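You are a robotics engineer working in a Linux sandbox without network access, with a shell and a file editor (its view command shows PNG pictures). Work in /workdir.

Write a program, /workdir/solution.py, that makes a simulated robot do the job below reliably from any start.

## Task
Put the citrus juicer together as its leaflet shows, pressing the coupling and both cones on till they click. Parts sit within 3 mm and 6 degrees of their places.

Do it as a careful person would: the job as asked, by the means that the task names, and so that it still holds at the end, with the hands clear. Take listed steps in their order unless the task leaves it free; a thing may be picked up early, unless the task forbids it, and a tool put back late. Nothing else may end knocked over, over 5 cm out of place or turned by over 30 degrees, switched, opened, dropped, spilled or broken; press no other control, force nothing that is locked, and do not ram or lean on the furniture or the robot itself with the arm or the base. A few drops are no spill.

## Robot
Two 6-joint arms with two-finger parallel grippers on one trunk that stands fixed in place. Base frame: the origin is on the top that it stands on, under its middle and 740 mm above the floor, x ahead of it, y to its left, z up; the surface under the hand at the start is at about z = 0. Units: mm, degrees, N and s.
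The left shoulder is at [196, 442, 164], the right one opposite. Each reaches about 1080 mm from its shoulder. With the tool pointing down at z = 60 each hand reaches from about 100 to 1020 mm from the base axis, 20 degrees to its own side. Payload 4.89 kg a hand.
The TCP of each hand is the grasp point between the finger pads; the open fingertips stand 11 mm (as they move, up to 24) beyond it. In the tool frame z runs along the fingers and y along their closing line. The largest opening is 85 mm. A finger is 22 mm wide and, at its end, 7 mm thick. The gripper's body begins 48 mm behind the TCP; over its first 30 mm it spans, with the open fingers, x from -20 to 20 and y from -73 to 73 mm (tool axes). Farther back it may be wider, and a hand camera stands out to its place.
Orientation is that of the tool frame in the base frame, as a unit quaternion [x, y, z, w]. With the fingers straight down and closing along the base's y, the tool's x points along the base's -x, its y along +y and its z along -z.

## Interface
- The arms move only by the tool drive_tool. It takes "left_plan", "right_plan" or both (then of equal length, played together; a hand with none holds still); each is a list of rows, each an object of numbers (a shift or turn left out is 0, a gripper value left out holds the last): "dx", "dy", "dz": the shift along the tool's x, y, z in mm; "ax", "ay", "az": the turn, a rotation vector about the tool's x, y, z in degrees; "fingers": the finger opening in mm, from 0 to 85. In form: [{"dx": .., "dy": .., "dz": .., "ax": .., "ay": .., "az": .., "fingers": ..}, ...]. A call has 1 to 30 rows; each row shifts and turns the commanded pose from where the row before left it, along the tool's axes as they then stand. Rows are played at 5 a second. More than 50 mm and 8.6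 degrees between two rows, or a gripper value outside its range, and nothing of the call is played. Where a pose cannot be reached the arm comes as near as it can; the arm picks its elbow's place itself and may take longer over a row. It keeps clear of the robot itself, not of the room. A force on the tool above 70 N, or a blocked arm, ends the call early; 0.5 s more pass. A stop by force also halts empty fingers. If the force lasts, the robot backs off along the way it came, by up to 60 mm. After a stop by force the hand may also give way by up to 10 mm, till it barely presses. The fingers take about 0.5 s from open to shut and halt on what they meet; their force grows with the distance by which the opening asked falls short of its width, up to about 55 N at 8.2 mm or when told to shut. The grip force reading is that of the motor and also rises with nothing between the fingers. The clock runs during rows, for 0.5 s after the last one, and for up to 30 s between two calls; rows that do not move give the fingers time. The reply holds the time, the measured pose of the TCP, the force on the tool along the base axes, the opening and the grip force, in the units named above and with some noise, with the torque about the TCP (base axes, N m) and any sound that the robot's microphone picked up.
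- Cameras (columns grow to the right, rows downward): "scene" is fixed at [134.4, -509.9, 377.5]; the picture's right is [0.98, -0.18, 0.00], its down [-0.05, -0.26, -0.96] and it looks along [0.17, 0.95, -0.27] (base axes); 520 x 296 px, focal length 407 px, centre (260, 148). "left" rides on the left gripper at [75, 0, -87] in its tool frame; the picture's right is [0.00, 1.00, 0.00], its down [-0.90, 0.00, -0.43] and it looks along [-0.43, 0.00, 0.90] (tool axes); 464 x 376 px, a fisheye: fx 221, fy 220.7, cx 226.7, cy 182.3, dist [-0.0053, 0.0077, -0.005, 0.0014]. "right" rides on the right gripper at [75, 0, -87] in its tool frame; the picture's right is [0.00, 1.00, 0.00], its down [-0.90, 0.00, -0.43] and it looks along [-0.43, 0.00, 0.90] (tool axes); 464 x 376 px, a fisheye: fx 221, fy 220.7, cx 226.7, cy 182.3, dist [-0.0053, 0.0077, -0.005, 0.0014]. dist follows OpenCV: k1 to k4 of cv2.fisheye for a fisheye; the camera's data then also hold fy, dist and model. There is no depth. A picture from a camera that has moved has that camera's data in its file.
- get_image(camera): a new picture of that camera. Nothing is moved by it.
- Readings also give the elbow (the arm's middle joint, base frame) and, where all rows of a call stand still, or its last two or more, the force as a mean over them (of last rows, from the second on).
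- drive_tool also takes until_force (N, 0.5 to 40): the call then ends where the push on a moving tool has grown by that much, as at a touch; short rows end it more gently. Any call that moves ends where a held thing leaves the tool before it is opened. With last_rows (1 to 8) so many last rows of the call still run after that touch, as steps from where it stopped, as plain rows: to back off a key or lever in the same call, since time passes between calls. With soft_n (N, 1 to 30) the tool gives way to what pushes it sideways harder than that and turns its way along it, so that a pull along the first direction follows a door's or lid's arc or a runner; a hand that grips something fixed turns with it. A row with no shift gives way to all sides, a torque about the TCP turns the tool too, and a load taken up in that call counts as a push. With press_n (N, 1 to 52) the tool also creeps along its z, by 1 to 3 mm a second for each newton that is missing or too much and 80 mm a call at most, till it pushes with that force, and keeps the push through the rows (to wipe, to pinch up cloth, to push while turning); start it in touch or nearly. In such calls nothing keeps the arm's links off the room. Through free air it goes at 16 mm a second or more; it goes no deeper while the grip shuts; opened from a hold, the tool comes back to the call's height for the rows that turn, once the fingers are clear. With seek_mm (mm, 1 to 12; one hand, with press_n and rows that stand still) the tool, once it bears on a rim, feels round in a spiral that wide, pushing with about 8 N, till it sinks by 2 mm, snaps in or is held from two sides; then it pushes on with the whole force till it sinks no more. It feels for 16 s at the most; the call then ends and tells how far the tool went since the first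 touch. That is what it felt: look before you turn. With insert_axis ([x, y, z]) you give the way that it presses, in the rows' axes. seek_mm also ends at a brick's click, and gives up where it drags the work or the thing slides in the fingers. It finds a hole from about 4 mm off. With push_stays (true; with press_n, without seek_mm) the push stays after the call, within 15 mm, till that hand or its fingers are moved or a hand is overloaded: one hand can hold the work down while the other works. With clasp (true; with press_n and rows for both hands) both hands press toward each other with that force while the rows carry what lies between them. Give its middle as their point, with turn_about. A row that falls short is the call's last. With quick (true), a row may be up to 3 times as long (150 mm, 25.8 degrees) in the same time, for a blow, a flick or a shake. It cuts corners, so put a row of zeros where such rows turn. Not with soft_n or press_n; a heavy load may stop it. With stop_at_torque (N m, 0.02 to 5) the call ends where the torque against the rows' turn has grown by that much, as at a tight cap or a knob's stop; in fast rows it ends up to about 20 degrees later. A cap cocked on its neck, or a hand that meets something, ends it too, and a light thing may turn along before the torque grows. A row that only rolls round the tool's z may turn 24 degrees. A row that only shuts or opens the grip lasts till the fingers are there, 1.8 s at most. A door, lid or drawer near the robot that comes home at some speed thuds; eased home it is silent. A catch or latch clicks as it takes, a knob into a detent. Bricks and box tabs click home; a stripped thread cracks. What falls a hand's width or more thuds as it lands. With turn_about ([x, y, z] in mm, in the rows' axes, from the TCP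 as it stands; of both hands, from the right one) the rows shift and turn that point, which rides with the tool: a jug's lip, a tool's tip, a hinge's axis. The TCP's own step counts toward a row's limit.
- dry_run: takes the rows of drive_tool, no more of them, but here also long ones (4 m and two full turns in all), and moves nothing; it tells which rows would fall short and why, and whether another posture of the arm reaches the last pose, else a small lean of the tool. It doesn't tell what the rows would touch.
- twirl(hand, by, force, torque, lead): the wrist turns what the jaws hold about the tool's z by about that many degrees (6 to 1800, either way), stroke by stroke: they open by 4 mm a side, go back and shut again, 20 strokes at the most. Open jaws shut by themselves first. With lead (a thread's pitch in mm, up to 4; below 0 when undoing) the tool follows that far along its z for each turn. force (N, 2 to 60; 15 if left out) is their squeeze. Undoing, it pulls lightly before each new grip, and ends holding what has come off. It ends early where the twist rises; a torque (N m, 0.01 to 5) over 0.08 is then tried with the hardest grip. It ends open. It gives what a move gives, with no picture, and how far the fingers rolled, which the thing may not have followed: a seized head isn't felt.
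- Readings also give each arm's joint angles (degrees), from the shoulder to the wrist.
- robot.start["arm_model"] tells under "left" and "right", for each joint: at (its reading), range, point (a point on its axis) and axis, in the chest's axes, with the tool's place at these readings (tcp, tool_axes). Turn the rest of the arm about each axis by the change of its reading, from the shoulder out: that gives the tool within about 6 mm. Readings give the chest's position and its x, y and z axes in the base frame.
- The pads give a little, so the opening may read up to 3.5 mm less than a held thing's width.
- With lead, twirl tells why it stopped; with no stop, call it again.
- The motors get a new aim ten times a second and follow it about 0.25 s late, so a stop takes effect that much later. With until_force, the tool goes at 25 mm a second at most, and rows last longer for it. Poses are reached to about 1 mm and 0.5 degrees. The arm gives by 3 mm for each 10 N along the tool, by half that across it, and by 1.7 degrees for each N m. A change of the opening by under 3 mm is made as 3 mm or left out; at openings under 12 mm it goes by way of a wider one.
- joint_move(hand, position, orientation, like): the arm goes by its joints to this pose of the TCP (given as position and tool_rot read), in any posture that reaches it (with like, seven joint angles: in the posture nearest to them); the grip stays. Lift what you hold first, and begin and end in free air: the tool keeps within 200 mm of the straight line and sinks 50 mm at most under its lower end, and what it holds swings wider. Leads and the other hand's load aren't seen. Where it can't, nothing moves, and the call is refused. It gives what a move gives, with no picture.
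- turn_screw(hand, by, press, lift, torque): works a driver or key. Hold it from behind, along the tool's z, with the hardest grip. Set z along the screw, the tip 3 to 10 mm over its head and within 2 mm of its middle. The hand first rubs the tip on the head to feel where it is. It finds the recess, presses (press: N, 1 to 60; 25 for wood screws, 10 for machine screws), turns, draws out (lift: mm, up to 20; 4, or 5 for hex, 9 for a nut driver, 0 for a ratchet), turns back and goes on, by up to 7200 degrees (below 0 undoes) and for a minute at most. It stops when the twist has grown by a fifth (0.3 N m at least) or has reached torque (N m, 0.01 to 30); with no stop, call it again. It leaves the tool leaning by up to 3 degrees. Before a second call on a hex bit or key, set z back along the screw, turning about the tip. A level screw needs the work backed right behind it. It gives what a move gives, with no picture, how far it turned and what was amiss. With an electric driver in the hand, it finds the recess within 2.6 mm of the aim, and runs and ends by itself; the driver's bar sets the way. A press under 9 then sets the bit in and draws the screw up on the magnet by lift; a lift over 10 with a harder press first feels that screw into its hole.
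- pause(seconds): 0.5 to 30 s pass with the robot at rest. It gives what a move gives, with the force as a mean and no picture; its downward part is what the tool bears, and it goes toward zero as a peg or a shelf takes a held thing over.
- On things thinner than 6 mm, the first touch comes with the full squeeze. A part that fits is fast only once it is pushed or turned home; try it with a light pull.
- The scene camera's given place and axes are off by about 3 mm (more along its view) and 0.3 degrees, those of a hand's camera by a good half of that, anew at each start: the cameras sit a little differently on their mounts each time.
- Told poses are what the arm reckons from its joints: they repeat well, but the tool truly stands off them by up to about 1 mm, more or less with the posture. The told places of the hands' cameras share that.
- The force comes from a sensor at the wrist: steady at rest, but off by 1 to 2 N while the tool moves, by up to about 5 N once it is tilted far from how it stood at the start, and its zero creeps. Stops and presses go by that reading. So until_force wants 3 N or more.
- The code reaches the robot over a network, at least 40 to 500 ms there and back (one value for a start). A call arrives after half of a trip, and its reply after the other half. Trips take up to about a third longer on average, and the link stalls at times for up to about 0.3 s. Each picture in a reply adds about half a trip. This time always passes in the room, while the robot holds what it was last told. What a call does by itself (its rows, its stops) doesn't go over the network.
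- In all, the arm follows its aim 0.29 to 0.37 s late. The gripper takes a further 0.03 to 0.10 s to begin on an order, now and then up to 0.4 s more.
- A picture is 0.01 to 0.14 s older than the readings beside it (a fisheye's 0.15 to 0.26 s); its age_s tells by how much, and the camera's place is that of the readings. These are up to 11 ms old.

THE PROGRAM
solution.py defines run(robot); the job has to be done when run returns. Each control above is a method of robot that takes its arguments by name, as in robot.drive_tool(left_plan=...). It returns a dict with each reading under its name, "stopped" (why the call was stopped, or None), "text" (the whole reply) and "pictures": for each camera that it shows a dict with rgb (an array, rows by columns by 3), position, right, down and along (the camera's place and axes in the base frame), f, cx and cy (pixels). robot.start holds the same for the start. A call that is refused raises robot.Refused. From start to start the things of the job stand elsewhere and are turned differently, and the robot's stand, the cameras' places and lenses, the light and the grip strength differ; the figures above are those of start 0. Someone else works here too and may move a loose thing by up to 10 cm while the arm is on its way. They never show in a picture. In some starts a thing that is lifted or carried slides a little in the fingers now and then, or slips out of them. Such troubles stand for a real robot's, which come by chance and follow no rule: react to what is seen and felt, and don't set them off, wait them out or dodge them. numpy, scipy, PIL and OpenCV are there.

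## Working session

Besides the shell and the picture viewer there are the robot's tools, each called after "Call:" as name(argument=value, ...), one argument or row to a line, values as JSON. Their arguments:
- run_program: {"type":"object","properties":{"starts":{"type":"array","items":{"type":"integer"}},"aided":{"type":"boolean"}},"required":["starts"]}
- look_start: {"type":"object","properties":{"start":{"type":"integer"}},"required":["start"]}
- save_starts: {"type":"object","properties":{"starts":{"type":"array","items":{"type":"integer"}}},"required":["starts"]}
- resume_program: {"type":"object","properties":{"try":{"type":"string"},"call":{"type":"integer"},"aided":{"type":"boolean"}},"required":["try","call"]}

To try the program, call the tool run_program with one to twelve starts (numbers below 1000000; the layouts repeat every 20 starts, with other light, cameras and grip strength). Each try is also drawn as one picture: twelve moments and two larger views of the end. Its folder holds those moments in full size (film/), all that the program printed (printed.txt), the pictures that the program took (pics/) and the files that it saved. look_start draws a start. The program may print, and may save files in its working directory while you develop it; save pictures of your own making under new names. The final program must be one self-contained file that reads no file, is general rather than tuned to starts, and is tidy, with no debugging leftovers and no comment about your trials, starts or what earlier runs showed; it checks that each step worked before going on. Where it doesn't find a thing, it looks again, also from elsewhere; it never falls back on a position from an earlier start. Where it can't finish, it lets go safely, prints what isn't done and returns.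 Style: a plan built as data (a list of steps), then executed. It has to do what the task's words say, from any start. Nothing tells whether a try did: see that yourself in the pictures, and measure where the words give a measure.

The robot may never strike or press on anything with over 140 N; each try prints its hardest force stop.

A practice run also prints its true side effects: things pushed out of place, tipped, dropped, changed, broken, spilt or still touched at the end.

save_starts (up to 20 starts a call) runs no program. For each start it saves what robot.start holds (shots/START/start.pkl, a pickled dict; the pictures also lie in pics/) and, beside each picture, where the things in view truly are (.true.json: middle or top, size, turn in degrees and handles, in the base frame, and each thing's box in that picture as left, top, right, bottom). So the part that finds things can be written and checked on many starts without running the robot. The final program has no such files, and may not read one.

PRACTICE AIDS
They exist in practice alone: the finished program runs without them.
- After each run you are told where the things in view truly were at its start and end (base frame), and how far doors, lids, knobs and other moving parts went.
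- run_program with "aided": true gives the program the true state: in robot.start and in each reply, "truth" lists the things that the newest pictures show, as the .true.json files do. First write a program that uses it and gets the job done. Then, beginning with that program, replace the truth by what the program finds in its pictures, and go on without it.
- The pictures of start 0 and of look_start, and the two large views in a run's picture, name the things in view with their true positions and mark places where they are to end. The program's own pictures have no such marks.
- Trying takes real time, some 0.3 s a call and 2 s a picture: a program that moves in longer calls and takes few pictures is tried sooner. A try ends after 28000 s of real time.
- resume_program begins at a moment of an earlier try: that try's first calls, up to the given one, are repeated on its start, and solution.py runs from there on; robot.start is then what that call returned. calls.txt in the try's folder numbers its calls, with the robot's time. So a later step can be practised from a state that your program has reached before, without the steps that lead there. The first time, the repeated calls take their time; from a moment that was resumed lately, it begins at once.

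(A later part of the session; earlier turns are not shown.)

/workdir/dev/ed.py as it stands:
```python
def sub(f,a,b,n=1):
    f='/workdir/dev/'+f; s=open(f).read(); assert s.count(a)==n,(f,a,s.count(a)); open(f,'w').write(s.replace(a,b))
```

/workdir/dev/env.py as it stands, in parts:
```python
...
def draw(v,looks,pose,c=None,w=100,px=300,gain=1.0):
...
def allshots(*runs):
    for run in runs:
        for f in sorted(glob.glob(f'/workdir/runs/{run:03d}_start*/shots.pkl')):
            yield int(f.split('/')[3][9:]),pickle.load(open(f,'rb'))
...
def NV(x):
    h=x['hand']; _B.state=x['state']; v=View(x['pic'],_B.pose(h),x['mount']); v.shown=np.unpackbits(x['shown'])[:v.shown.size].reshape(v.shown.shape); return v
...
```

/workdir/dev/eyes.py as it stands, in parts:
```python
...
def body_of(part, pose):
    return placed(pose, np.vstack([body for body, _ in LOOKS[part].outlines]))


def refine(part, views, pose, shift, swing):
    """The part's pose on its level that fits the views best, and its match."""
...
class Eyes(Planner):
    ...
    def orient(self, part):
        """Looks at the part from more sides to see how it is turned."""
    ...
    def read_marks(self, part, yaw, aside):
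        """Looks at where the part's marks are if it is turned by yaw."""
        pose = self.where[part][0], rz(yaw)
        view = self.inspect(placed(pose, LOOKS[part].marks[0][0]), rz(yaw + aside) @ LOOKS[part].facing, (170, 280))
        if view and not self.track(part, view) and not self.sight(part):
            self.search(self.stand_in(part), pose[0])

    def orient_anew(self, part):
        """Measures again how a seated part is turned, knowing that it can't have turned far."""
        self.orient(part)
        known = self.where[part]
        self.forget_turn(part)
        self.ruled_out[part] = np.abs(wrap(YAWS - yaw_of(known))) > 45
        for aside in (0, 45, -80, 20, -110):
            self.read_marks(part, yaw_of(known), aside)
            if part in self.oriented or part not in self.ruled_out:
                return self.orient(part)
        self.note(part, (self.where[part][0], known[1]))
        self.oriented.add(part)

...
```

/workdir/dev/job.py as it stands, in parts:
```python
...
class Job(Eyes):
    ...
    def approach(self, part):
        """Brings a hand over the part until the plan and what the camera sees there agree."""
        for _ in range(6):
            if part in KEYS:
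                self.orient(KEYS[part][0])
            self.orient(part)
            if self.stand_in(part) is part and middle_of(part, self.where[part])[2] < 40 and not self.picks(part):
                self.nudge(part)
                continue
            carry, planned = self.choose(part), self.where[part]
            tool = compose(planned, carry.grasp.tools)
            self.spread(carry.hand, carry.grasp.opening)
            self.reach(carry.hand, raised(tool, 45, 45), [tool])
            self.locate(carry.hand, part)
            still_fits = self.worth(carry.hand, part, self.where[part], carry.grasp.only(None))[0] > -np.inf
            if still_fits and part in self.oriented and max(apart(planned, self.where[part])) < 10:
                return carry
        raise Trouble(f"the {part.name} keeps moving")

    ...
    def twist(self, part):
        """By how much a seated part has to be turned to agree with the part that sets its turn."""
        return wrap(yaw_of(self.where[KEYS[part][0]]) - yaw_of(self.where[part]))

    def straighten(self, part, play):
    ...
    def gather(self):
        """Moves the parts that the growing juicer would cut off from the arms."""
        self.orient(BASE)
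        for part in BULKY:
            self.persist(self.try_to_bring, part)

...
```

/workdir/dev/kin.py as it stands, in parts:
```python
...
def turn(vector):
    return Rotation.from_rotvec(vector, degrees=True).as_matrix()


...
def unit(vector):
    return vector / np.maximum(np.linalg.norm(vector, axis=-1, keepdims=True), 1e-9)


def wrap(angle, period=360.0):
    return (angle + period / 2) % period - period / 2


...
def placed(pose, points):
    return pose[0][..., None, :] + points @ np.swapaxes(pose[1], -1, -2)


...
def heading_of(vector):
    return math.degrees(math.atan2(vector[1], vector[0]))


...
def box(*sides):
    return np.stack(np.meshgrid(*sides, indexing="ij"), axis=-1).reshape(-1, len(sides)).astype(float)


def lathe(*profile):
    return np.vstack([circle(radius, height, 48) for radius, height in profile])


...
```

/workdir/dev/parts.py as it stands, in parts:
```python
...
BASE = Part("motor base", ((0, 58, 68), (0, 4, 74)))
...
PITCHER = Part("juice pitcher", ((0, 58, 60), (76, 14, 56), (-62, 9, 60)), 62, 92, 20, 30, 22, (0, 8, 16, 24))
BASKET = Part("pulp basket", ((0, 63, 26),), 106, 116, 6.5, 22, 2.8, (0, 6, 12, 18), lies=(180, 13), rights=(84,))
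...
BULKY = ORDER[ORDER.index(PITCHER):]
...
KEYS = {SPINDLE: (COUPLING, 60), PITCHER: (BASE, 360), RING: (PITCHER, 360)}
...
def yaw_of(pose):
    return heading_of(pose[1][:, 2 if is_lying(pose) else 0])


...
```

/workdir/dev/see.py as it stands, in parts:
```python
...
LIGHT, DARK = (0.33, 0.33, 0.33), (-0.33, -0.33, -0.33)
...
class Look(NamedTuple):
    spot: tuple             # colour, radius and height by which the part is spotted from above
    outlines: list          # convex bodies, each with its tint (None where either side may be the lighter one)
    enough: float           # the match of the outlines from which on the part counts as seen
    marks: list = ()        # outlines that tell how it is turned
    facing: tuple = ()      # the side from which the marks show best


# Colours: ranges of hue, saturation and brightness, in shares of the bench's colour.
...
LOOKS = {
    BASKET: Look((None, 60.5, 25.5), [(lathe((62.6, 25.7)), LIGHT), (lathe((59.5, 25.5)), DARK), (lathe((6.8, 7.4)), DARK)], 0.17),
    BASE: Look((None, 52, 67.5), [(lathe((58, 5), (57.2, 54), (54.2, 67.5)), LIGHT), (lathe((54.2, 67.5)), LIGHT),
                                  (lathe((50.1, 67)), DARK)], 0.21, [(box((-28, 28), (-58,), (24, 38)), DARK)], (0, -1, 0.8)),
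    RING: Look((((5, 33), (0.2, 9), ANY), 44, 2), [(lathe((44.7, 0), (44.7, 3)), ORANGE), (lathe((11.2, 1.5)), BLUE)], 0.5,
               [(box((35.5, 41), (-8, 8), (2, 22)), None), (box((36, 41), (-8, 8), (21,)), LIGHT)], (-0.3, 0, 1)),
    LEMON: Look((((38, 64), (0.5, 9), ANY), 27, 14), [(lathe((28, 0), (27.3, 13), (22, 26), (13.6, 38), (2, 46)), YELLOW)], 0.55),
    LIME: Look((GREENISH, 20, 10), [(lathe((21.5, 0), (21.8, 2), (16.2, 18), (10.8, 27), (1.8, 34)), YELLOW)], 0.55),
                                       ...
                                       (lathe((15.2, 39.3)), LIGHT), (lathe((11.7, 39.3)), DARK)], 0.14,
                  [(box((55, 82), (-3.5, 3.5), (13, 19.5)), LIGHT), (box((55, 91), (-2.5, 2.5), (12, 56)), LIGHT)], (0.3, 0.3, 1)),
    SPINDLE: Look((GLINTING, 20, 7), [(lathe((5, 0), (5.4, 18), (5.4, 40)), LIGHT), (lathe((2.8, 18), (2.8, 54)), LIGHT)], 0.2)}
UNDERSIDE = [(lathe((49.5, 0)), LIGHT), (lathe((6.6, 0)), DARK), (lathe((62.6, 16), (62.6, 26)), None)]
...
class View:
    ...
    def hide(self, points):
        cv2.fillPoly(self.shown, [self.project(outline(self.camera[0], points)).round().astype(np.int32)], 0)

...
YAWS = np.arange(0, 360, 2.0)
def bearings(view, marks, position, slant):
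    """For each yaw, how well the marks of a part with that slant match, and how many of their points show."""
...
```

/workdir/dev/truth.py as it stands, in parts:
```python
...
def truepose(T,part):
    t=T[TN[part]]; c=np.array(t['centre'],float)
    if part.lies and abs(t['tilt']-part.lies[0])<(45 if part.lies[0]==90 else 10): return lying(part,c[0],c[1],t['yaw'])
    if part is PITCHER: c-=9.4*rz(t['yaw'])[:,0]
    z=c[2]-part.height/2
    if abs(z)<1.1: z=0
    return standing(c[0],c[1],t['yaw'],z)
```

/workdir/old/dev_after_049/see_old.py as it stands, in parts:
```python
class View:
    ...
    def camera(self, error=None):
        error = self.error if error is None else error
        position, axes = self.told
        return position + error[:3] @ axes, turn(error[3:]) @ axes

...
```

```bash
cd /workdir && cat > /tmp/pit.py <<'E'
exec(open('/workdir/dev/env.py').read())
def peak(total,count,near):
    score=total/(count+20)-(np.abs(wrap(YAWS-near))>45); b=score.argmax(); be,at,af=score[[b-1,b,(b+1)%len(YAWS)]]
    return YAWS[b]+(af-be)/(2*at-be-af+1e-6),at
R=[];D=[]
for s,S in allshots(42,43,44,46,48,50):
    for i,x in enumerate(S):
        if 'orient_anew:pitcher' in x['tag'] and 'mount' in x:
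            v=NV(x); t=truepose(x['truth'],PITCHER)
            d=(v.camera[0]-t[0])@t[1]; az=heading_of(d)
            shown=BASKET if BASKET.name in x['fitted'] else PITCHER
            p,sc=refine(shown,[v],x['where'][shown.name],8,12)
            if sc<LOOKS[shown].enough: continue
            if shown is BASKET: v.hide(body_of(shown,p))
            pos=np.append(p[0][:2],62)
            e0,q=peak(*bearings(v,LOOKS[PITCHER].marks,pos,np.eye(3)),yaw_of(t)); e1,_=peak(*bearings(v,LOOKS[PITCHER].marks,t[0],np.eye(3)),yaw_of(t))
            R.append((s,len(x['fitted']),az,np.degrees(np.arcsin(unit(d-[0,0,30])[2])),*((pos-t[0])@t[1])[:2],q,wrap(e0-yaw_of(t)),wrap(e1-yaw_of(t))))
            D.append((x,pos,t,p if shown is BASKET else None))
R=np.array(R); pickle.dump((R,D),open('/tmp/pit.pkl','wb'))
for n in (4,5,8):
  for lo,hi in((-180,-15),(-15,25),(25,55),(55,75),(75,180)):
    F=R[(R[:,1]==n)&(R[:,2]>=lo)&(R[:,2]<hi)&(R[:,6]>0.15)]
    if len(F): print(n,lo,hi,len(F),'elev dx dy q efit etrue',F[:,3:].mean(0).round(1),F[:,3:].std(0).round(1),np.abs(F[:,7]).max().round(1))
ims=[draw(NV(x),LOOKS[PITCHER].marks,t,placed(t,np.array([[70.,0,35]]))[0],90,240) for x,pos,t,p in [D[i] for i in np.argsort(R[:,7])[[2,4,6,8,10,12,14,16,18,20]]]]
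cv2.imwrite('/workdir/v/a.png',np.vstack([np.hstack(ims[:5]),np.hstack(ims[5:])]))
E
python3 /tmp/pit.py | tail -90
```

```text
4 -180 -15 6 elev dx dy q efit etrue [58.2 -1.3  0.7  0.2  0.2  0.8] [12.7  1.1  0.9  0.   1.2  0.5] 2.0
4 -15 25 9 elev dx dy q efit etrue [51.7 -1.4 -0.4  0.2 -0.1 -0.5] [2.5 0.7 0.6 0.  0.5 0.5] 1.2
4 25 55 9 elev dx dy q efit etrue [55.1 -1.3 -1.2  0.2 -0.1 -1.1] [2.7 0.8 1.1 0.  1.  0.3] 2.0
5 -180 -15 3 elev dx dy q efit etrue [49.9 -0.4  0.2  0.2  0.2  0.5] [1.5 0.1 0.7 0.  0.6 0.1] 1.1
5 -15 25 16 elev dx dy q efit etrue [51.1 -0.6  0.2  0.2 -0.4 -0.3] [2.  0.8 1.2 0.  1.2 0.6] 2.1
5 25 55 10 elev dx dy q efit etrue [53.2 -0.8  0.2  0.2 -4.  -3.9] [3.6 0.8 1.3 0.1 5.8 6. ] 15.6
8 -180 -15 3 elev dx dy q efit etrue [51.  -1.1  0.2  0.2 14.   1. ] [ 2.1  0.4  1.3  0.  18.6  0.9] 40.3
8 -15 25 12 elev dx dy q efit etrue [50.8 -0.3 -0.   0.2 -0.7 -0.7] [2.7 0.8 0.5 0.  0.8 0.5] 1.8
8 25 55 18 elev dx dy q efit etrue [55.5 -0.8  0.4  0.2 -3.3 -3.8] [3.3 1.6 1.1 0.  6.  6.7] 16.3
```

View /workdir/v/a.png

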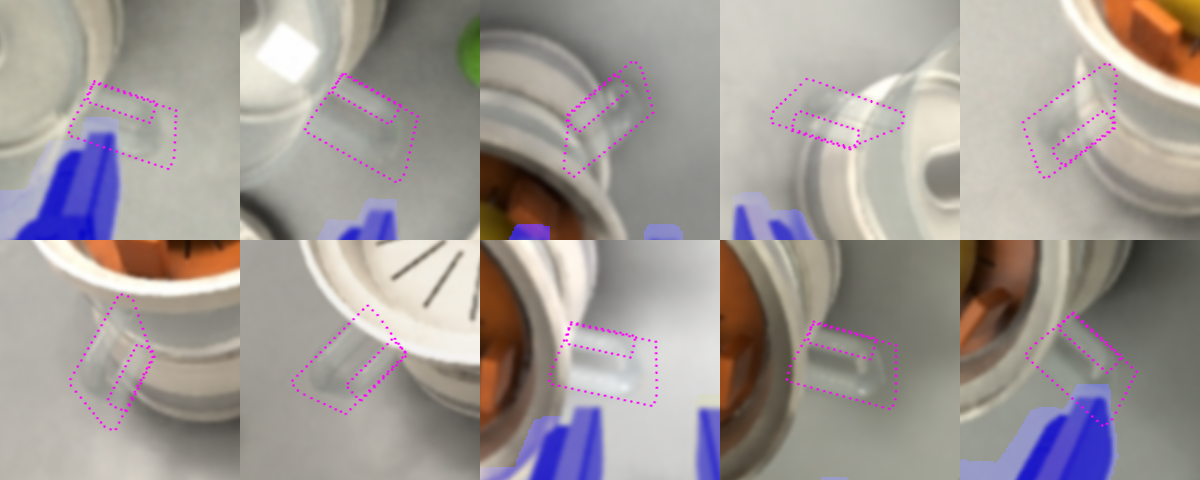

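```bash
cd /workdir && mkdir -p old/dev_after_050 && cp dev/*.py old/dev_after_050/ && cat > /tmp/e.py <<'E'
exec(open('/workdir/dev/ed.py').read())
sub('see.py','''    facing: tuple = ()      # the side from which the marks show best
''','''    facing: tuple = ()      # the side from which the marks show best
    sides: tuple = ()       # turns from that side, for views whose errors cancel when the marks are measured finely
''')
sub('see.py','''(lathe((50.1, 67)), DARK)], 0.21, [(box((-28, 28), (-58,), (24, 38)), DARK)], (0, -1, 0.8)),''','''(lathe((50.1, 67)), DARK)], 0.21,
               [(box((-28, 28), (-58,), (24, 38)), DARK)], (0, -1, 0.8), (8, -8, 0, 25, -25)),''')
sub('see.py','''(box((36, 41), (-8, 8), (21,)), LIGHT)], (-0.3, 0, 1)),''','''(box((36, 41), (-8, 8), (21,)), LIGHT)],
               (-0.3, 0, 1), (30, -30, 0, 80, -80)),''')
sub('see.py','''(box((55, 91), (-2.5, 2.5), (12, 56)), LIGHT)], (0.3, 0.3, 1)),''','''(box((55, 91), (-2.5, 2.5), (12, 56)), LIGHT)],
                  (0.3, 0.3, 1), (-20, -70, -45, 10, -100)),''')
sub('eyes.py','''        """Measures again how a seated part is turned, knowing that it can't have turned far."""''','''        """Measures finely, from two sides or more, how a part is turned, knowing that it can't have turned far."""''')
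sub('eyes.py','''        for aside in (0, 45, -80, 20, -110):
            self.read_marks(part, yaw_of(known), aside)
            if part in self.oriented or part not in self.ruled_out:
                return self.orient(part)
''','''        for count, aside in enumerate(LOOKS[part].sides, 1):
            self.oriented.discard(part)
            self.read_marks(part, yaw_of(known), aside)
            if part not in self.ruled_out or count > 1 and part in self.oriented:
                return self.orient(part)
''')
sub('job.py','''        """By how much a seated part has to be turned to agree with the part that sets its turn."""
        return wrap(yaw_of(self.where[KEYS[part][0]]) - yaw_of(self.where[part]))
''','''        """By how much a seated part has to be turned to agree best with the parts that set its turn."""
        return np.mean([wrap(yaw_of(self.where[key]) - yaw_of(self.where[part])) for key in (BASE, PITCHER) if key is not part])
''')
sub('job.py','''        self.orient(BASE)
        for part in BULKY:''','''        self.orient_anew(BASE)
        for part in BULKY:''')
sub('job.py','''                self.orient(KEYS[part][0])
                if abs(self.twist(part)) < 3 + 0.2 * attempt:''','''                self.orient(BASE)
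                self.orient(PITCHER)
                if abs(self.twist(part)) < 2.6 + 0.25 * attempt:''')
E
python3 /tmp/e.py; cat dev/exp_twist.py dev/exp.py; cat dev/plan.py
```

```text
def body(job):
    seed=int(job.robot.start['pictures']['scene']['rgb'].astype(int).sum()); rng=np.random.default_rng(seed)
    try:
        for words,step,*a in PLAN:
            if step.__name__=='align' and rng.random()<0.7:
                part=a[0]; known={p:job.where[p] for p in (PITCHER,RING)}
                ang=rng.choice([-1,1])*rng.choice([6,10,15,24]); target=yaw_of(job.where[part])+ang
                job.twist=lambda p:wrap(target-yaw_of(job.where[p]))
                try: job.straighten(part); job.say('TWISTED',part.name,ang)
                except Trouble as e: job.say('Trying (twist)',e)
                del job.twist
                for p in known: job.note(p,known[p])
            getattr(job,step.__name__)(*a)
    finally: job.stand_clear()
def run(robot): devrun(robot,body)
def run(robot): devrun(robot,whole)


APPROACH = ((0, 0), (45, 0), (45, 45), (110, 0))
AMPLE = 15.0
SHOULDER_SWEEP = 220.0


class Carry(NamedTuple):
    hand: str
    grasp: Grasps
    goal: tuple
    to_seat: bool


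class Planner(Body):
    def __init__(self, robot):
        super().__init__(robot)
        self.where = {}
        self.fitted = [BASE]
        self.keep_free = []

    def note(self, part, pose):
        self.where[part] = pose
        self.room.posts[part] = posts_of(part, pose)
        for hand, arm in self.arms.items() if part is BASE else ():
            near = min(math.dist(arm.root[:2], post[:2]) - post[2] for post in posts_of(PITCHER, pose)) < SHOULDER_SWEEP
            self.cutoffs[hand] = -arm.side * heading_of(pose[0] - arm.root) - 90 if near else -np.inf

    def ahead(self, part):
        """A planner for the time when it is the part's turn; what has yet to be fitted counts in both its places."""
        later = copy.copy(self)
        later.room, later.where = copy.copy(self.room), dict(self.where)
        later.room.posts, later.fitted = dict(self.room.posts), list(ORDER[:ORDER.index(part)])
        later.room.berth += 5
        for earlier in later.fitted[len(self.fitted):]:
            later.note(earlier, raised(self.where[BASE], earlier.seat))
            later.room.posts[earlier] += self.room.posts[earlier]
        return later

    def open_to(self, hand, joints, at_juicer=False):
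        """Which postures are on this side of a juicer that stands in the shoulder's way, and unlike those that weren't reached."""
        allowed = joints[:, 0] > (self.cutoffs[hand] if at_juicer or COUPLING in self.fitted else -np.inf)
        for dead_end in self.dead_ends[hand]:
            allowed &= np.abs(joints - dead_end).max(axis=1) > 15
        return allowed

    def room_for(self, hand, tools, gap, skip, skew=0.05):
        """The least clearance on the way down to each of the tool poses; the fingers have to close about level."""
        slack = np.where((np.abs(tools[1][:, 2, 1]) < skew) & (tools[1][:, 2, 2] < -0.45), AMPLE, -1.0)
        for rise, back in APPROACH:
            alive = np.flatnonzero(slack >= 0)
            joints = self.arms[hand].joints(*raised(pick_out(tools, alive), rise, back))
            slack[alive] = np.minimum(slack[alive], self.slack(hand, joints, gap, skip=skip, partner=False))
            slack[alive[~self.open_to(hand, joints, BASE in skip)]] = -1
        return np.where(slack >= 0, slack, -np.inf)

    def detour(self, hand, tools):
        """A small price for turning the wrist far from how it stands."""
        return 1.5 * np.sqrt(np.abs(3 - (tools[1] * self.pose(hand)[1]).sum(axis=(-1, -2))))

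    def worth(self, hand, part, pose, grasps):
        """How good each grasp is for taking the part from the pose or for leaving it there."""
        skip = {part, HOLDER} if part is SPINDLE and not is_lying(pose) else {part}
        tools = compose(pose, grasps.tools)
        if is_perched(part, pose):
            room = self.room_for(hand, tools, grasps.opening, {part, *self.fitted}, 0.5)
            return room + 4 * np.minimum(self.from_juicer(tools, grasps.opening), 3) - 20 * np.abs(tools[1][:, 2, 1]) - grasps.prices
        if is_seated(part, pose):
            skip |= set(self.fitted) - {RING}
        return self.room_for(hand, tools, grasps.opening, skip) - grasps.prices

    def from_juicer(self, tools, gap):
        """The hand's clearance from the rims and the hub of the juicer at each of the tool poses."""
        balls = hand_balls(gap)
        x, y, z = np.moveaxis(placed(tools, balls[:, :3]) - self.where[BASE][0], -1, 0)
        gaps = [from_corner(np.maximum(np.hypot(x, y) - outer, inner - np.hypot(x, y)), z - height)
                for part in self.fitted for inner, outer, height in RELIEF[part]]
        return (np.min(gaps, axis=0) - balls[:, 3]).min(axis=-1)

    def best_tool(self, part, grasps, turns=(0,)):
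        """The best hand and tool pose (in the part's frame) to work on a seated part while it makes the turns."""
        position, axes = self.where[part]
        worth = {hand: -grasps.prices - self.detour(hand, compose(self.where[part], grasps.tools))
                 - math.dist(self.pose(hand)[0], position) / 30 for hand in HANDS}
        for hand, angle in itertools.product(HANDS, turns):
            tools = compose((position, axes @ rz(angle)), grasps.tools)
            room = self.room_for(hand, tools, grasps.width, [part, *self.fitted])
            worth[hand] += (room + 4 * np.minimum(self.from_juicer(tools, grasps.width), 3)) / len(turns)
        hand = max(HANDS, key=lambda hand: worth[hand].max())
        if worth[hand].max() < -60:
            raise Trouble(f"no hand reaches the {part.name}")
        return hand, pick_out(grasps.tools, worth[hand].argmax())

    def seats(self, part):
        """The poses that the part may take in the juicer, those that turn it least first; for a toppled one, those that stand it up."""
        if is_toppled(part, self.where[part]):
            spots, spins = self.spots(part, self.where[part][0])[:90:10], range(0, 360, 30 if part is BASKET else 360)
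            return [compose(tilted(part, *spot, yaw, tilt), standing(0, 0, spin))
                    for spot, tilt, yaw, spin in itertools.product(spots, part.rights, range(0, 360, 30), spins)]
        key, period = KEYS.get(part, (part, 15))
        yaws = yaw_of(self.where[key]) + np.arange(0, 360, period)
        yaws = sorted(yaws, key=lambda yaw: abs(wrap(yaw - yaw_of(self.where[part]) - 180 * is_lying(self.where[part]))))
        return [standing(*self.where[BASE][0][:2], yaw, part.seat) for yaw in yaws]

    def elbow_room(self, part, spots):
        """How far the part would be at each spot from other things and from the shoulders."""
        shunned = [*(arm.root for arm in self.arms.values()), *self.keep_free]
        return np.minimum.reduce([self.room.from_things(spots[:, None], 0, {part}), self.room.from_fixtures(spots[:, None], 0),
                                  *(np.linalg.norm((spots - place)[:, :2], axis=1) - 170 for place in shunned)]) - part.size

    def spots(self, part, near):
        """Free places on the bench, the roomy and near ones first."""
        spots = box(range(200, 540, 30), range(-330, 900, 30), [10])
        clear = self.elbow_room(part, spots)
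        order = np.argsort(np.linalg.norm((spots - near)[:, :2], axis=1) - 5 * np.minimum(clear, 60))
        return spots[order[clear[order] > 12], :2]

    def resting_poses(self, part, spot):
        lies = part in (COUPLING, SPINDLE) or is_toppled(part, self.where[part])
        return [lying(part, *spot, yaw) if lies else standing(*spot, yaw) for yaw in range(0, 360, 30)]

    def best_seats(self, hand, part, grasps):
        """For each grasp, the worth of its best seat, and that seat."""
        seats = self.seats(part)
        worth, best = np.full(len(grasps.prices), -np.inf), np.zeros(len(grasps.prices), int)
        for index, seat in enumerate(seats):
            price = 3 * index / len(seats)
            wanting = np.flatnonzero(worth < AMPLE - price)
            value = self.worth(hand, part, seat, grasps.only(wanting)) + grasps.prices[wanting] - price
            better = value > worth[wanting]
            worth[wanting[better]], best[wanting[better]] = value[better], index
        return worth, [seats[index] for index in best]

    def picks(self, part):
        """The hands and grasps that can take the part from where it is, with their worth."""
        pose = self.where[part]
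        picks = [(hand, grasps, self.worth(hand, part, pose, grasps) - self.detour(hand, compose(pose, grasps.tools)))
                 for hand in HANDS for grasps in grasps_of(part, pose)]
        return [(hand, grasps.only(worth > -np.inf), worth[worth > -np.inf]) for hand, grasps, worth in picks if worth.max() > -np.inf]

    def neighbour(self, part):
        """The nearest loose part that could be moved away from this one, if there is any."""
        def distance(other):
            return math.dist(self.where[other][0][:2], self.where[part][0][:2])

        loose = [other for other in BULKY if other not in (*self.fitted, part) and distance(other) < 170]
        return next((other for other in sorted(loose, key=distance) if self.picks(other)), None)

    def prospects(self, part, spot):
        """A rating of the spot by its room and by the share of turns in which the part could be grasped there."""
        rests = self.resting_poses(part, spot[:2])[::2]
        grasps = grasps_of(part, rests[0])[0]
        share = np.mean([any(self.worth(hand, part, rest, grasps).max() > -np.inf for hand in HANDS) for rest in rests])
        return 100 * share + min(self.elbow_room(part, spot[None])[0], 50) + min(spot[0] - 170, 0)

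    def best_nudge(self, part):
        """The best hand, with its first and last pose, to push the part to a better place with the shut fingers."""
        middle, options = middle_of(part, self.where[part]) * [1, 1, 0], []
        tips = upright_grasps((0, 0, 2.5), range(0, 360, 30), (0, 15, 30, 45), 0, False)
        for hand, way, far in itertools.product(HANDS, circle(1, 0, 24), (55, 100)):
            path = middle + np.linspace(30, far, 4)[:, None] * way + 10 * UP
            start, halfway, end = (shifted(tips.tools, middle + (along - part.size) * way) for along in (-30, far / 2, far - 10))
            worth = self.room_for(hand, start, 0, ()) + sum(self.room_for(hand, tools, 0, {part}) for tools in (halfway, end)) - tips.prices
            best = worth.argmax()
            if worth[best] > -np.inf and self.room.from_things(path[None], part.size, {part})[0] > -5:
                options.append((worth[best] / 3 + self.prospects(part, path[-1]), hand, pick_out(start, best), pick_out(end, best)))
        if not options:
            raise Trouble(f"no hand reaches the {part.name}")
        return max(options, key=lambda option: option[0])[1:]

    def choose(self, part):
        """The next carry: to the part's seat, or else to a place from which a hand can take it there."""
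        picks, options, toppled = self.picks(part), [], is_toppled(part, self.where[part])
        for hand, grasps, worth in picks:
            if grasps.seats and (toppled or part is ORDER[len(self.fitted)]):
                at_seat, seats = self.best_seats(hand, part, grasps)
                options += [(value, Carry(hand, grasps.only(i), seats[i], not toppled))
                            for i, value in enumerate(worth + at_seat) if value > -np.inf]
        if picks and not options:
            options = self.ahead(part).stagings(part, picks)
        if not options:
            raise Trouble(f"no hand reaches the {part.name}")
        return max(options, key=lambda option: option[0])[1]

    def stagings(self, part, picks):
        final = grasps_of(part, self.resting_poses(part, (0, 0))[0])[0]
        finals = {hand: final.only(np.isfinite(self.best_seats(hand, part, final)[0])) for hand in HANDS}
        options = []
        for rank, spot in enumerate(self.spots(part, self.where[part][0])[:120:2]):
            for rest in self.resting_poses(part, spot):
                onward = max(self.worth(hand, part, rest, finals[hand]).max(initial=-np.inf) for hand in HANDS)
                for hand, grasps, worth in picks if onward > -np.inf else ():
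                    values = worth + self.worth(hand, part, rest, grasps) + onward - rank
                    options += [(value, Carry(hand, grasps.only(i), rest, False)) for i, value in enumerate(values) if value > -np.inf]
            if options and rank >= 3:
                break
        return options
```

```bash
cd /workdir && cat dev/kin.py dev/motion.py
```

```text
import copy
import functools
import itertools
import math
from dataclasses import dataclass
from typing import NamedTuple

import cv2
import numpy as np
from scipy import ndimage
from scipy.sparse.csgraph import shortest_path
from scipy.spatial.transform import Rotation

UP = np.array([0.0, 0.0, 1.0])
DOWN = np.diag([-1.0, 1.0, -1.0])
HANDS = ("left", "right")


def turn(vector):
    return Rotation.from_rotvec(vector, degrees=True).as_matrix()


def turn_of(matrix):
    return Rotation.from_matrix(matrix).as_rotvec(degrees=True)


def rz(angle):
    return turn([0.0, 0.0, angle])


def ry(angle):
    return turn([0.0, angle, 0.0])


def unit(vector):
    return vector / np.maximum(np.linalg.norm(vector, axis=-1, keepdims=True), 1e-9)


def wrap(angle, period=360.0):
    return (angle + period / 2) % period - period / 2


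def apply(axes, vector):
    return (axes @ np.asarray(vector, float)[..., None])[..., 0]


def compose(outer, inner):
    return outer[0] + apply(outer[1], inner[0]), outer[1] @ inner[1]


def placed(pose, points):
    return pose[0][..., None, :] + points @ np.swapaxes(pose[1], -1, -2)


def inverse(pose):
    return -pose[1].T @ pose[0], pose[1].T


def stacked(poses):
    return np.array([pose[0] for pose in poses]), np.array([pose[1] for pose in poses])


def pick_out(poses, index):
    return poses[0][index], poses[1][index]


def shifted(pose, vector):
    return pose[0] + vector, pose[1]


def raised(pose, height, back=0.0):
    return shifted(pose, height * UP - back * pose[1][..., 2])


def heading_of(vector):
    return math.degrees(math.atan2(vector[1], vector[0]))


def circle(radius, height, count=72):
    angle = np.linspace(0, 2 * np.pi, count, endpoint=False)
    return np.stack([radius * np.cos(angle), radius * np.sin(angle), np.full(count, float(height))], axis=-1)


def box(*sides):
    return np.stack(np.meshgrid(*sides, indexing="ij"), axis=-1).reshape(-1, len(sides)).astype(float)


def lathe(*profile):
    return np.vstack([circle(radius, height, 48) for radius, height in profile])


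def tip_reach(gap):
    return float(np.interp(gap, [0, 20, 40, 60, 85], [24.0, 24.0, 22.7, 18.9, 11.0]))


def hand_balls(gap):
    tip, half = tip_reach(gap), gap / 2
    balls = [(0, 0, -135, 42), (0, 0, -105, 40), (82, 0, -98, 26), (52, 0, -112, 16)]
    for s in (-1, 1):
        balls += [(0, s * 18, -74, 27), (0, s * (46 + 0.12 * gap), -68, 19), (0, s * (33 + 0.25 * gap), tip - 68, 17),
                  (0, s * (half + 14), tip - 48, 16), (0, s * (half + 5), tip - 28, 12),
                  (6, s * (half + 3.5), tip - 7, 6), (-6, s * (half + 3.5), tip - 7, 6)]
    return np.array(balls, float)


class Arm:
    """The kinematics and the shape of one arm, for many postures at once."""

    LATERAL, UPPER, FORE, WRIST, TOOL = 134.0, 425.0, 392.0, 100.0, 242.0

    def __init__(self, hand, start):
        model = start["arm_model"][hand]
        self.side = 1.0 if hand == "left" else -1.0
        self.root = np.array(start["chest position"]) + model["point"][0]
        low, high = np.delete(np.array(model["range"]), 2, axis=0).T
        self.low = np.maximum(low + 4, [-999, -999, 14, -999, 28, -999])
        self.high = np.minimum(high - 3, [999, 999, 999, 999, 152, 999])

    def frames(self, joints):
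        q = np.radians(np.atleast_2d(joints))[:, :, None]
        heading = -self.side * q[:, 0]
        ahead = np.hstack([np.cos(heading), np.sin(heading), 0 * heading])
        inward = self.side * np.cross(ahead, UP)
        elbow = self.root + self.UPPER * (np.sin(q[:, 1]) * ahead + np.cos(q[:, 1]) * UP)
        fore = q[:, 1] + q[:, 2]
        wrist = elbow + self.FORE * (np.sin(fore) * ahead + np.cos(fore) * UP)
        pitch = fore - q[:, 3]
        out = np.cos(pitch) * ahead - np.sin(pitch) * UP
        z = -(np.cos(pitch) * UP + np.sin(pitch) * ahead) * np.sin(q[:, 4]) + inward * np.cos(q[:, 4])
        x = -out * np.cos(q[:, 5]) + self.side * np.cross(z, out) * np.sin(q[:, 5])
        centre = wrist + self.LATERAL * inward + self.WRIST * out
        return inward, elbow, wrist, out, centre, np.stack([x, np.cross(z, x), z], axis=-1)

    def pose(self, joints):
        *_, centre, axes = self.frames(joints)
        return centre + self.TOOL * axes[..., 2], axes

    def joints(self, position, axes):
        axes = np.reshape(axes, (-1, 3, 3))
        z = axes[..., 2]
        centre = np.reshape(position, (-1, 3)) - self.TOOL * z - self.root
        with np.errstate(invalid="ignore"):
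            heading = np.arctan2(centre[:, 1], centre[:, 0]) + self.side * np.arcsin(self.LATERAL / np.hypot(*centre[:, :2].T))
            ahead = np.stack([np.cos(heading), np.sin(heading), 0 * heading], axis=-1)
            inward = self.side * np.cross(ahead, UP)
            out = unit(self.side * np.cross(inward, z))
            wrist = centre - self.WRIST * out
            far, high = (wrist * ahead).sum(-1), wrist[:, 2]
            bend = np.arccos((far ** 2 + high ** 2 - self.UPPER ** 2 - self.FORE ** 2) / (2 * self.UPPER * self.FORE))
            lift = np.arctan2(far, high) - np.arctan2(self.FORE * np.sin(bend), self.UPPER + self.FORE * np.cos(bend))
            pitch = np.arctan2(-out[:, 2], (out * ahead).sum(-1))
            x = axes[..., 0]
            roll = np.arctan2(self.side * (x * np.cross(z, out)).sum(-1), -(x * out).sum(-1))
            q = np.degrees(np.stack([-self.side * heading, lift, bend, lift + bend - pitch,
                                     np.arccos((z * inward).sum(-1)), roll], axis=-1))
        return q

    def links(self, joints):
        inward, elbow, wrist, out, centre, axes = self.frames(joints)
        root = self.root + 0 * inward
        z = axes[..., 2]
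        return [(root - 140 * UP, root + 20 * UP, 62, 4),
                (root + 60 * inward, root + 158 * inward - 0.05 * (elbow - root), 60, 3),
                (root + 138 * inward + 0.15 * (elbow - root), root + 138 * inward + 0.9 * (elbow - root), 52, 7),
                (elbow + 20 * inward, elbow + 147 * inward, 58, 4),
                (elbow + 7 * inward + 0.15 * (wrist - elbow), wrist + 7 * inward, 41, 9),
                (wrist - 13 * inward, wrist + 127 * inward, 42, 5),
                (centre - 110 * out, centre + 10 * out, 42, 4),
                (centre - 20 * z, centre + 80 * z, 42, 4)]

    def balls(self, joints, gap, load=()):
        groups = []
        for a, b, radius, count in self.links(joints):
            points = a[:, None] + np.linspace(0, 1, count)[:, None] * (b - a)[:, None]
            groups.append((points, np.full(count, float(radius))))
        position, axes = self.pose(joints)
        for local in (hand_balls(gap), np.reshape(load, (-1, 4))):
            groups.append((position[:, None] + local[:, :3] @ axes.transpose(0, 2, 1), local[:, 3]))
        return groups


def between(first, second):
    (p, r), (q, s) = first, second
    square = (p ** 2).sum(-1)[:, :, None] + (q ** 2).sum(-1)[:, None, :] - 2 * p @ q.transpose(0, 2, 1)
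    return (np.sqrt(np.maximum(square, 0)) - r[:, None] - s).min(axis=(1, 2))


def slimmed(groups):
    """The arm's balls with its load made smaller: the robot keeps a wide berth of itself, but not of what it holds."""
    return [*groups[:-1], (groups[-1][0], groups[-1][1] - 28)]


def joined(groups):
    return np.concatenate([g[0] for g in groups], axis=1), np.concatenate([g[1] for g in groups])


class Trouble(Exception):
    pass


MAST = np.vstack([np.linspace([12, 0, 110, 22], [-160, 0, 780, 22], 24),
                  [[-145, 0, 900, 85], [0, 0, 40, 45], [50, 0, 100, 32], [-40, 0, 100, 32]]])
HEADROOM = 100.0
BERTH = 4.0
FELL_SHORT = "out of reach"


def from_corner(side, top):
    return np.where((side > 0) & (top > 0), np.hypot(side, top), np.maximum(side, top))


class Room:
    def __init__(self):
        self.posts = {}
        self.wall = 560.0
        self.leaflet = None
        self.right_end = None
        self.berth = BERTH

    def from_fixtures(self, points, radii):
        x, y, z = np.moveaxis(points, -1, 0)
        gaps = [self.wall - 10 - y]
        if self.leaflet is None:
            gaps.append(np.maximum(450 - x, z - 280))
        else:
            front, middle = self.leaflet
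            slope = (front - x) * 0.885 + z * 0.466
            gaps.append(np.maximum.reduce([slope, z - 268, np.abs(y - middle) - 213]) - 8 - self.berth)
            gaps.append(np.maximum.reduce([slope, z - 268, y - self.right_end + 40]) - 8 - self.berth)
            gaps.append(np.maximum(z - 25, y - self.right_end))
            gaps.append(np.maximum(z - 115, y - self.right_end + 60))
            gaps.append(front + 190 - x)
        return (np.minimum.reduce(gaps) - radii).min(axis=1)

    def things_at(self, point):
        return [thing for thing, posts in self.posts.items() if any(math.dist(post[:2], point[:2]) < post[2] + 4 for post in posts)]

    def from_things(self, points, radii, skip=()):
        x, y, z = np.moveaxis(points, -1, 0)
        gaps = np.full(x.shape, np.inf)
        for px, py, radius, height in [post for thing, posts in self.posts.items() if thing not in skip for post in posts]:
            gaps = np.minimum(gaps, from_corner(np.hypot(x - px, y - py) - radius, z - height) - self.berth)
        return (gaps - radii).min(axis=1)


def rows_through(poses):
    rows = []
    for (p, axes), (q, next_axes) in zip(poses, poses[1:]):
        values = [*(axes.T @ (q - p)), *turn_of(axes.T @ next_axes)]
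        rows.append(dict(zip(("dx", "dy", "dz", "ax", "ay", "az"), map(float, values))))
    return rows


def blend(start, end, share):
    return start[0] + share * (end[0] - start[0]), turn(share * turn_of(end[1] @ start[1].T)) @ start[1]


def apart(first, second):
    return np.linalg.norm(first[0] - second[0]), np.linalg.norm(turn_of(first[1] @ second[1].T))


def straight(start, end, step):
    distance, angle = apart(start, end)
    count = max(1, math.ceil(distance / step), math.ceil(angle / 7.8))
    return [blend(start, end, (i + 1) / count) for i in range(count)]


class Body:
    def __init__(self, robot):
        self.robot = robot
        self.state = robot.start
        self.arms = {hand: Arm(hand, robot.start) for hand in HANDS}
        self.room = Room()
        self.loads = {hand: () for hand in HANDS}
        self.aims = {hand: self.pose(hand) for hand in HANDS}
        self.cutoffs = {hand: -np.inf for hand in HANDS}
        self.dead_ends = {hand: [] for hand in HANDS}
        self.clicks = 0
        self.random = np.random.default_rng(0)

    def other(self, hand):
        return HANDS[1 - HANDS.index(hand)]

    def pose(self, hand):
        return np.array(self.state[hand + "_position"]), Rotation.from_quat(self.state[hand + "_tool_rot"]).as_matrix()

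    def joints(self, hand):
        return np.delete(self.state[hand + "_joint angles"], 2)

    def gap(self, hand):
        return self.state[hand + "_finger_gap"]

    def shape(self, hand):
        return self.arms[hand].balls(self.joints(hand), self.gap(hand), self.loads[hand])

    def margins(self, hand, joints, gap, load=(), skip=(), partner=True):
        """For each posture, its least clearance from things and from the robot itself, and its height over the bench."""
        arm = self.arms[hand]
        joints = np.atleast_2d(joints)
        result = np.full((2, len(joints)), -999.0)
        valid = ((joints >= np.minimum(arm.low, self.joints(hand))) & (joints <= np.maximum(arm.high, self.joints(hand)))).all(axis=1)
        if not valid.any():
            return result
        groups = arm.balls(joints[valid], gap, load)
        moving, wrist, tool = joined(groups[1:]), joined(groups[5:]), joined(groups[8:])
        beside = self.shape(self.other(hand))
        result[0, valid] = np.minimum.reduce([
            between(joined(groups[:3]), joined(slimmed(groups[5:]))) - 34,
            between(joined(groups[4:6]), (tool[0][:, 2:], tool[1][2:])) - 25,
            between(moving, (MAST[None, :, :3], MAST[:, 3])) - 12,
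            between(joined(slimmed(groups[1:])), joined(beside if partner else beside[:1])) - 40,
            self.room.from_fixtures(*joined(groups[2:])),
            self.room.from_things(*moving, skip)])
        result[1, valid] = (wrist[0][..., 2] - wrist[1])[:, wrist[1] > 8].min(axis=1)
        return result

    def slack(self, *posture, **options):
        return self.margins(*posture, **options).min(axis=0)

    def force(self, hand):
        return np.array(self.state[hand + "_force"])

    def listen(self, reply):
        self.clicks += any(word in str(reply.get("heard", "")) for word in ("snap", "click"))
        return reply

    def drive(self, hand, rows, **options):
        """Plays the rows; returns why they ended early, if they did."""
        for first in range(0, len(rows), 30):
            try:
                self.state = self.listen(self.robot.drive_tool(**{hand + "_plan": rows[first:first + 30]}, **options))
            except self.robot.Refused as refusal:
                self.aims[hand] = self.pose(hand)
                raise Trouble(f"a move was refused ({refusal})") from refusal
            if self.state["stopped"] or FELL_SHORT in self.state["text"]:
                self.aims[hand] = self.pose(hand)
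                return self.state["stopped"] or FELL_SHORT
        return None

    def follow(self, hand, poses, fingers=None, **options):
        """Drives through the poses. Rows count from the commanded pose, which is kept track of here."""
        rows = rows_through([self.aims[hand], *poses])
        if fingers is not None:
            rows[0]["fingers"] = float(fingers)
        self.aims[hand] = poses[-1]
        return self.drive(hand, rows, **options)

    def advance(self, hand, pose, step, fingers=None, **guard):
        """Moves straight toward the pose, which takes several goes close to the robot's own body; tells whether it was stopped."""
        for _ in range(8):
            ended = self.follow(hand, straight(self.aims[hand], pose, step), fingers, **guard)
            if ended != FELL_SHORT:
                return bool(ended)
        self.give_up(hand, pose)

    def line(self, hand, pose, step=40.0, fingers=None):
        """Moves straight to the pose; on the way down, slowly and ready to stop at a touch."""
        guard = {"until_force": 12} if pose[0][2] < self.aims[hand][0][2] - 5 else {}
        if self.advance(hand, pose, step, fingers, **guard):
            self.give_up(hand, pose)

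    def give_up(self, hand, pose):
        if "left the tool" not in str(self.state["stopped"]):
            self.dead_ends[hand].append(self.arms[hand].joints(*pose))
        raise Trouble(f"the {hand} arm didn't get through")

    def shift(self, hand, height, step=40.0):
        self.line(hand, raised(self.aims[hand], height), step)

    def feel(self, hand, pose, step):
        """Moves toward the pose until something is touched; tells whether it was."""
        return self.advance(hand, pose, step, until_force=3.5)

    def settle(self, hand):
        """Lets a free hand come to rest, so that further moves count from where it truly is."""
        self.state = self.listen(self.robot.pause(seconds=0.5))
        self.aims[hand] = self.pose(hand)

    def grip(self, hand, gap):
        for _ in range(2):
            if not self.drive(hand, [{"fingers": float(gap)}, {}, {}]):
                break

    def spread(self, hand, gap):
        """Sets the opening of empty fingers, from higher up where they would brush against something."""
        for _ in range(3):
            shapes = [self.arms[hand].balls(self.joints(hand), opening)[-2] for opening in np.linspace(self.gap(hand), gap, 5)]
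            if self.room.from_things(*joined(shapes))[0] > 2:
                break
            self.shift(hand, 25)
        if abs(self.gap(hand) - gap) > 1:
            self.grip(hand, gap)

    def route(self, hand, start, goal):
        arm = self.arms[hand]

        def margins(joints):
            return self.margins(hand, joints, self.gap(hand), self.loads[hand]) - [[0], [HEADROOM]]

        def free(a, b):
            along = np.linspace(0, 1, int(np.abs(b - a).max() / 2.5) + 3)
            least = np.minimum(ends[:, :1] * (a is start) * (1 - along), ends[:, 1:] * (b is goal) * along) - 1
            return (margins(a + along[:, None] * (b - a)) >= least).all()

        ends = np.minimum(margins([start, goal]), 0)
        if free(start, goal):
            return [start, goal]
        nodes = [start, goal]
        for spread in (8, 18, 35):
            share = self.random.uniform(0, 1, (60, 1)).round(1).clip(0, 1)
            share[:15], share[15:30] = 0, 1
            position, axes = arm.pose(start + share * (goal - start))
            position = position + self.random.normal(0, 3 * spread, (60, 3)) + UP * self.random.uniform(20, 220, (60, 1))
            vias = arm.joints(position, axes)
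            vias[:, 5] = (start + share * (goal - start))[:, 5] + self.random.normal(0, spread, 60)
            nodes += list(vias[margins(vias).min(axis=0) > 5][:30])
            table = np.array(nodes)
            cost = np.linalg.norm((table[:, None] - table) * [1, 1, 1, 0.6, 0.6, 0.3], axis=-1) + 10
            known = set()
            for _ in range(150):
                before = shortest_path(cost, indices=0, return_predecessors=True)[1]
                if before[1] < 0:
                    break
                chain = [1]
                while chain[0] != 0:
                    chain.insert(0, before[chain[0]])
                for i, j in zip(chain, chain[1:]):
                    if (i, j) not in known and not free(nodes[i], nodes[j]):
                        cost[i, j] = cost[j, i] = np.inf
                        break
                    known.add((i, j))
                else:
                    return [nodes[i] for i in chain]
        return None

    def sweep(self, hand, route, step=44.0, angle=7.5, sinking=12.0):
        fine = np.vstack([np.linspace(a, b, int(np.abs(b - a).max() / 0.12) + 2) for a, b in zip(route, route[1:])])
        position, axes = self.arms[hand].pose(fine)
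        swing = np.degrees(Rotation.from_matrix(axes[1:] @ axes[:-1].transpose(0, 2, 1)).magnitude())
        drop = -np.diff(position[:, 2]) * (position[1:, 2] < 230)
        effort = np.maximum.reduce([np.linalg.norm(np.diff(position, axis=0), axis=1) / step, swing / angle, drop / sinking])
        effort = np.concatenate([[0], np.cumsum(effort)])
        picks = np.searchsorted(effort, np.linspace(0, effort[-1], math.ceil(effort[-1] * 1.08) + 2)).clip(0, len(fine) - 1)
        return list(zip(position[picks], axes[picks]))

    def in_reach(self, hand, poses):
        if len(poses) > 31:
            poses = [poses[i] for i in np.linspace(0, len(poses) - 1, 31).round().astype(int)]
        rows = rows_through([self.pose(hand)] + poses[1:])
        return "fall short" not in self.listen(self.robot.dry_run(**{hand + "_plan": rows}))["text"]

    def travel_to(self, hand, goal):
        for _ in range(3):
            route = self.route(hand, self.joints(hand), goal)
            if route is None:
                break
            poses = self.sweep(hand, route)
            if not self.in_reach(hand, poses):
                continue
            ended = self.follow(hand, straight(self.aims[hand], poses[1], 46) + poses[2:])
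            if apart(self.pose(hand), poses[-1])[0] > 4:
                self.settle(hand)
            if ended not in (None, FELL_SHORT):
                self.give_up(hand, poses[-1])
            if apart(self.pose(hand), poses[-1])[0] < 15:
                return True
        return False

    def make_room(self, hand, joints):
        idle = self.other(hand)
        worker = joined(slimmed(self.arms[hand].balls(joints, self.gap(hand), self.loads[hand])[1:]))
        rests = np.array([[heading, lift, 55 - lift, 55, 90, 0] for heading in range(-60, 91, 15) for lift in (-12, 0)], float)
        rests = rests[(self.slack(idle, rests, 85) > 5) & (rests[:, 0] > self.cutoffs[idle])]
        shapes = joined(self.arms[idle].balls(rests, 85))
        room = np.array([between(worker, (points[None], shapes[1])).min() for points in shapes[0]])
        wanted = np.clip(room.max(initial=0) - 15, 42, 110)
        present = between(worker, joined(self.shape(idle))).min()
        if present > wanted and self.joints(idle)[0] > self.cutoffs[idle]:
            return True
        order = np.argsort(-np.minimum(room, 200) + 0.1 * np.abs(rests[:, 0]))
        return any(self.travel_to(idle, rests[i]) for i in order[:4] if room[i] > 40) or present > 42

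    def travel(self, hand, pose, then=()):
        """Takes the hand to the pose, with the other arm out of the way of that one and of those that follow."""
        joints = self.arms[hand].joints(*stacked([pose, *then]))
        if self.make_room(hand, joints) and self.travel_to(hand, joints[0]):
            return True
        way = np.vstack([np.linspace(self.joints(hand), joints[0], 8)[1:], joints])
        return self.make_room(hand, way) and self.travel_to(hand, joints[0])

    def reach(self, hand, pose, then=()):
        if not self.travel(hand, pose, then):
            self.give_up(hand, pose)
```

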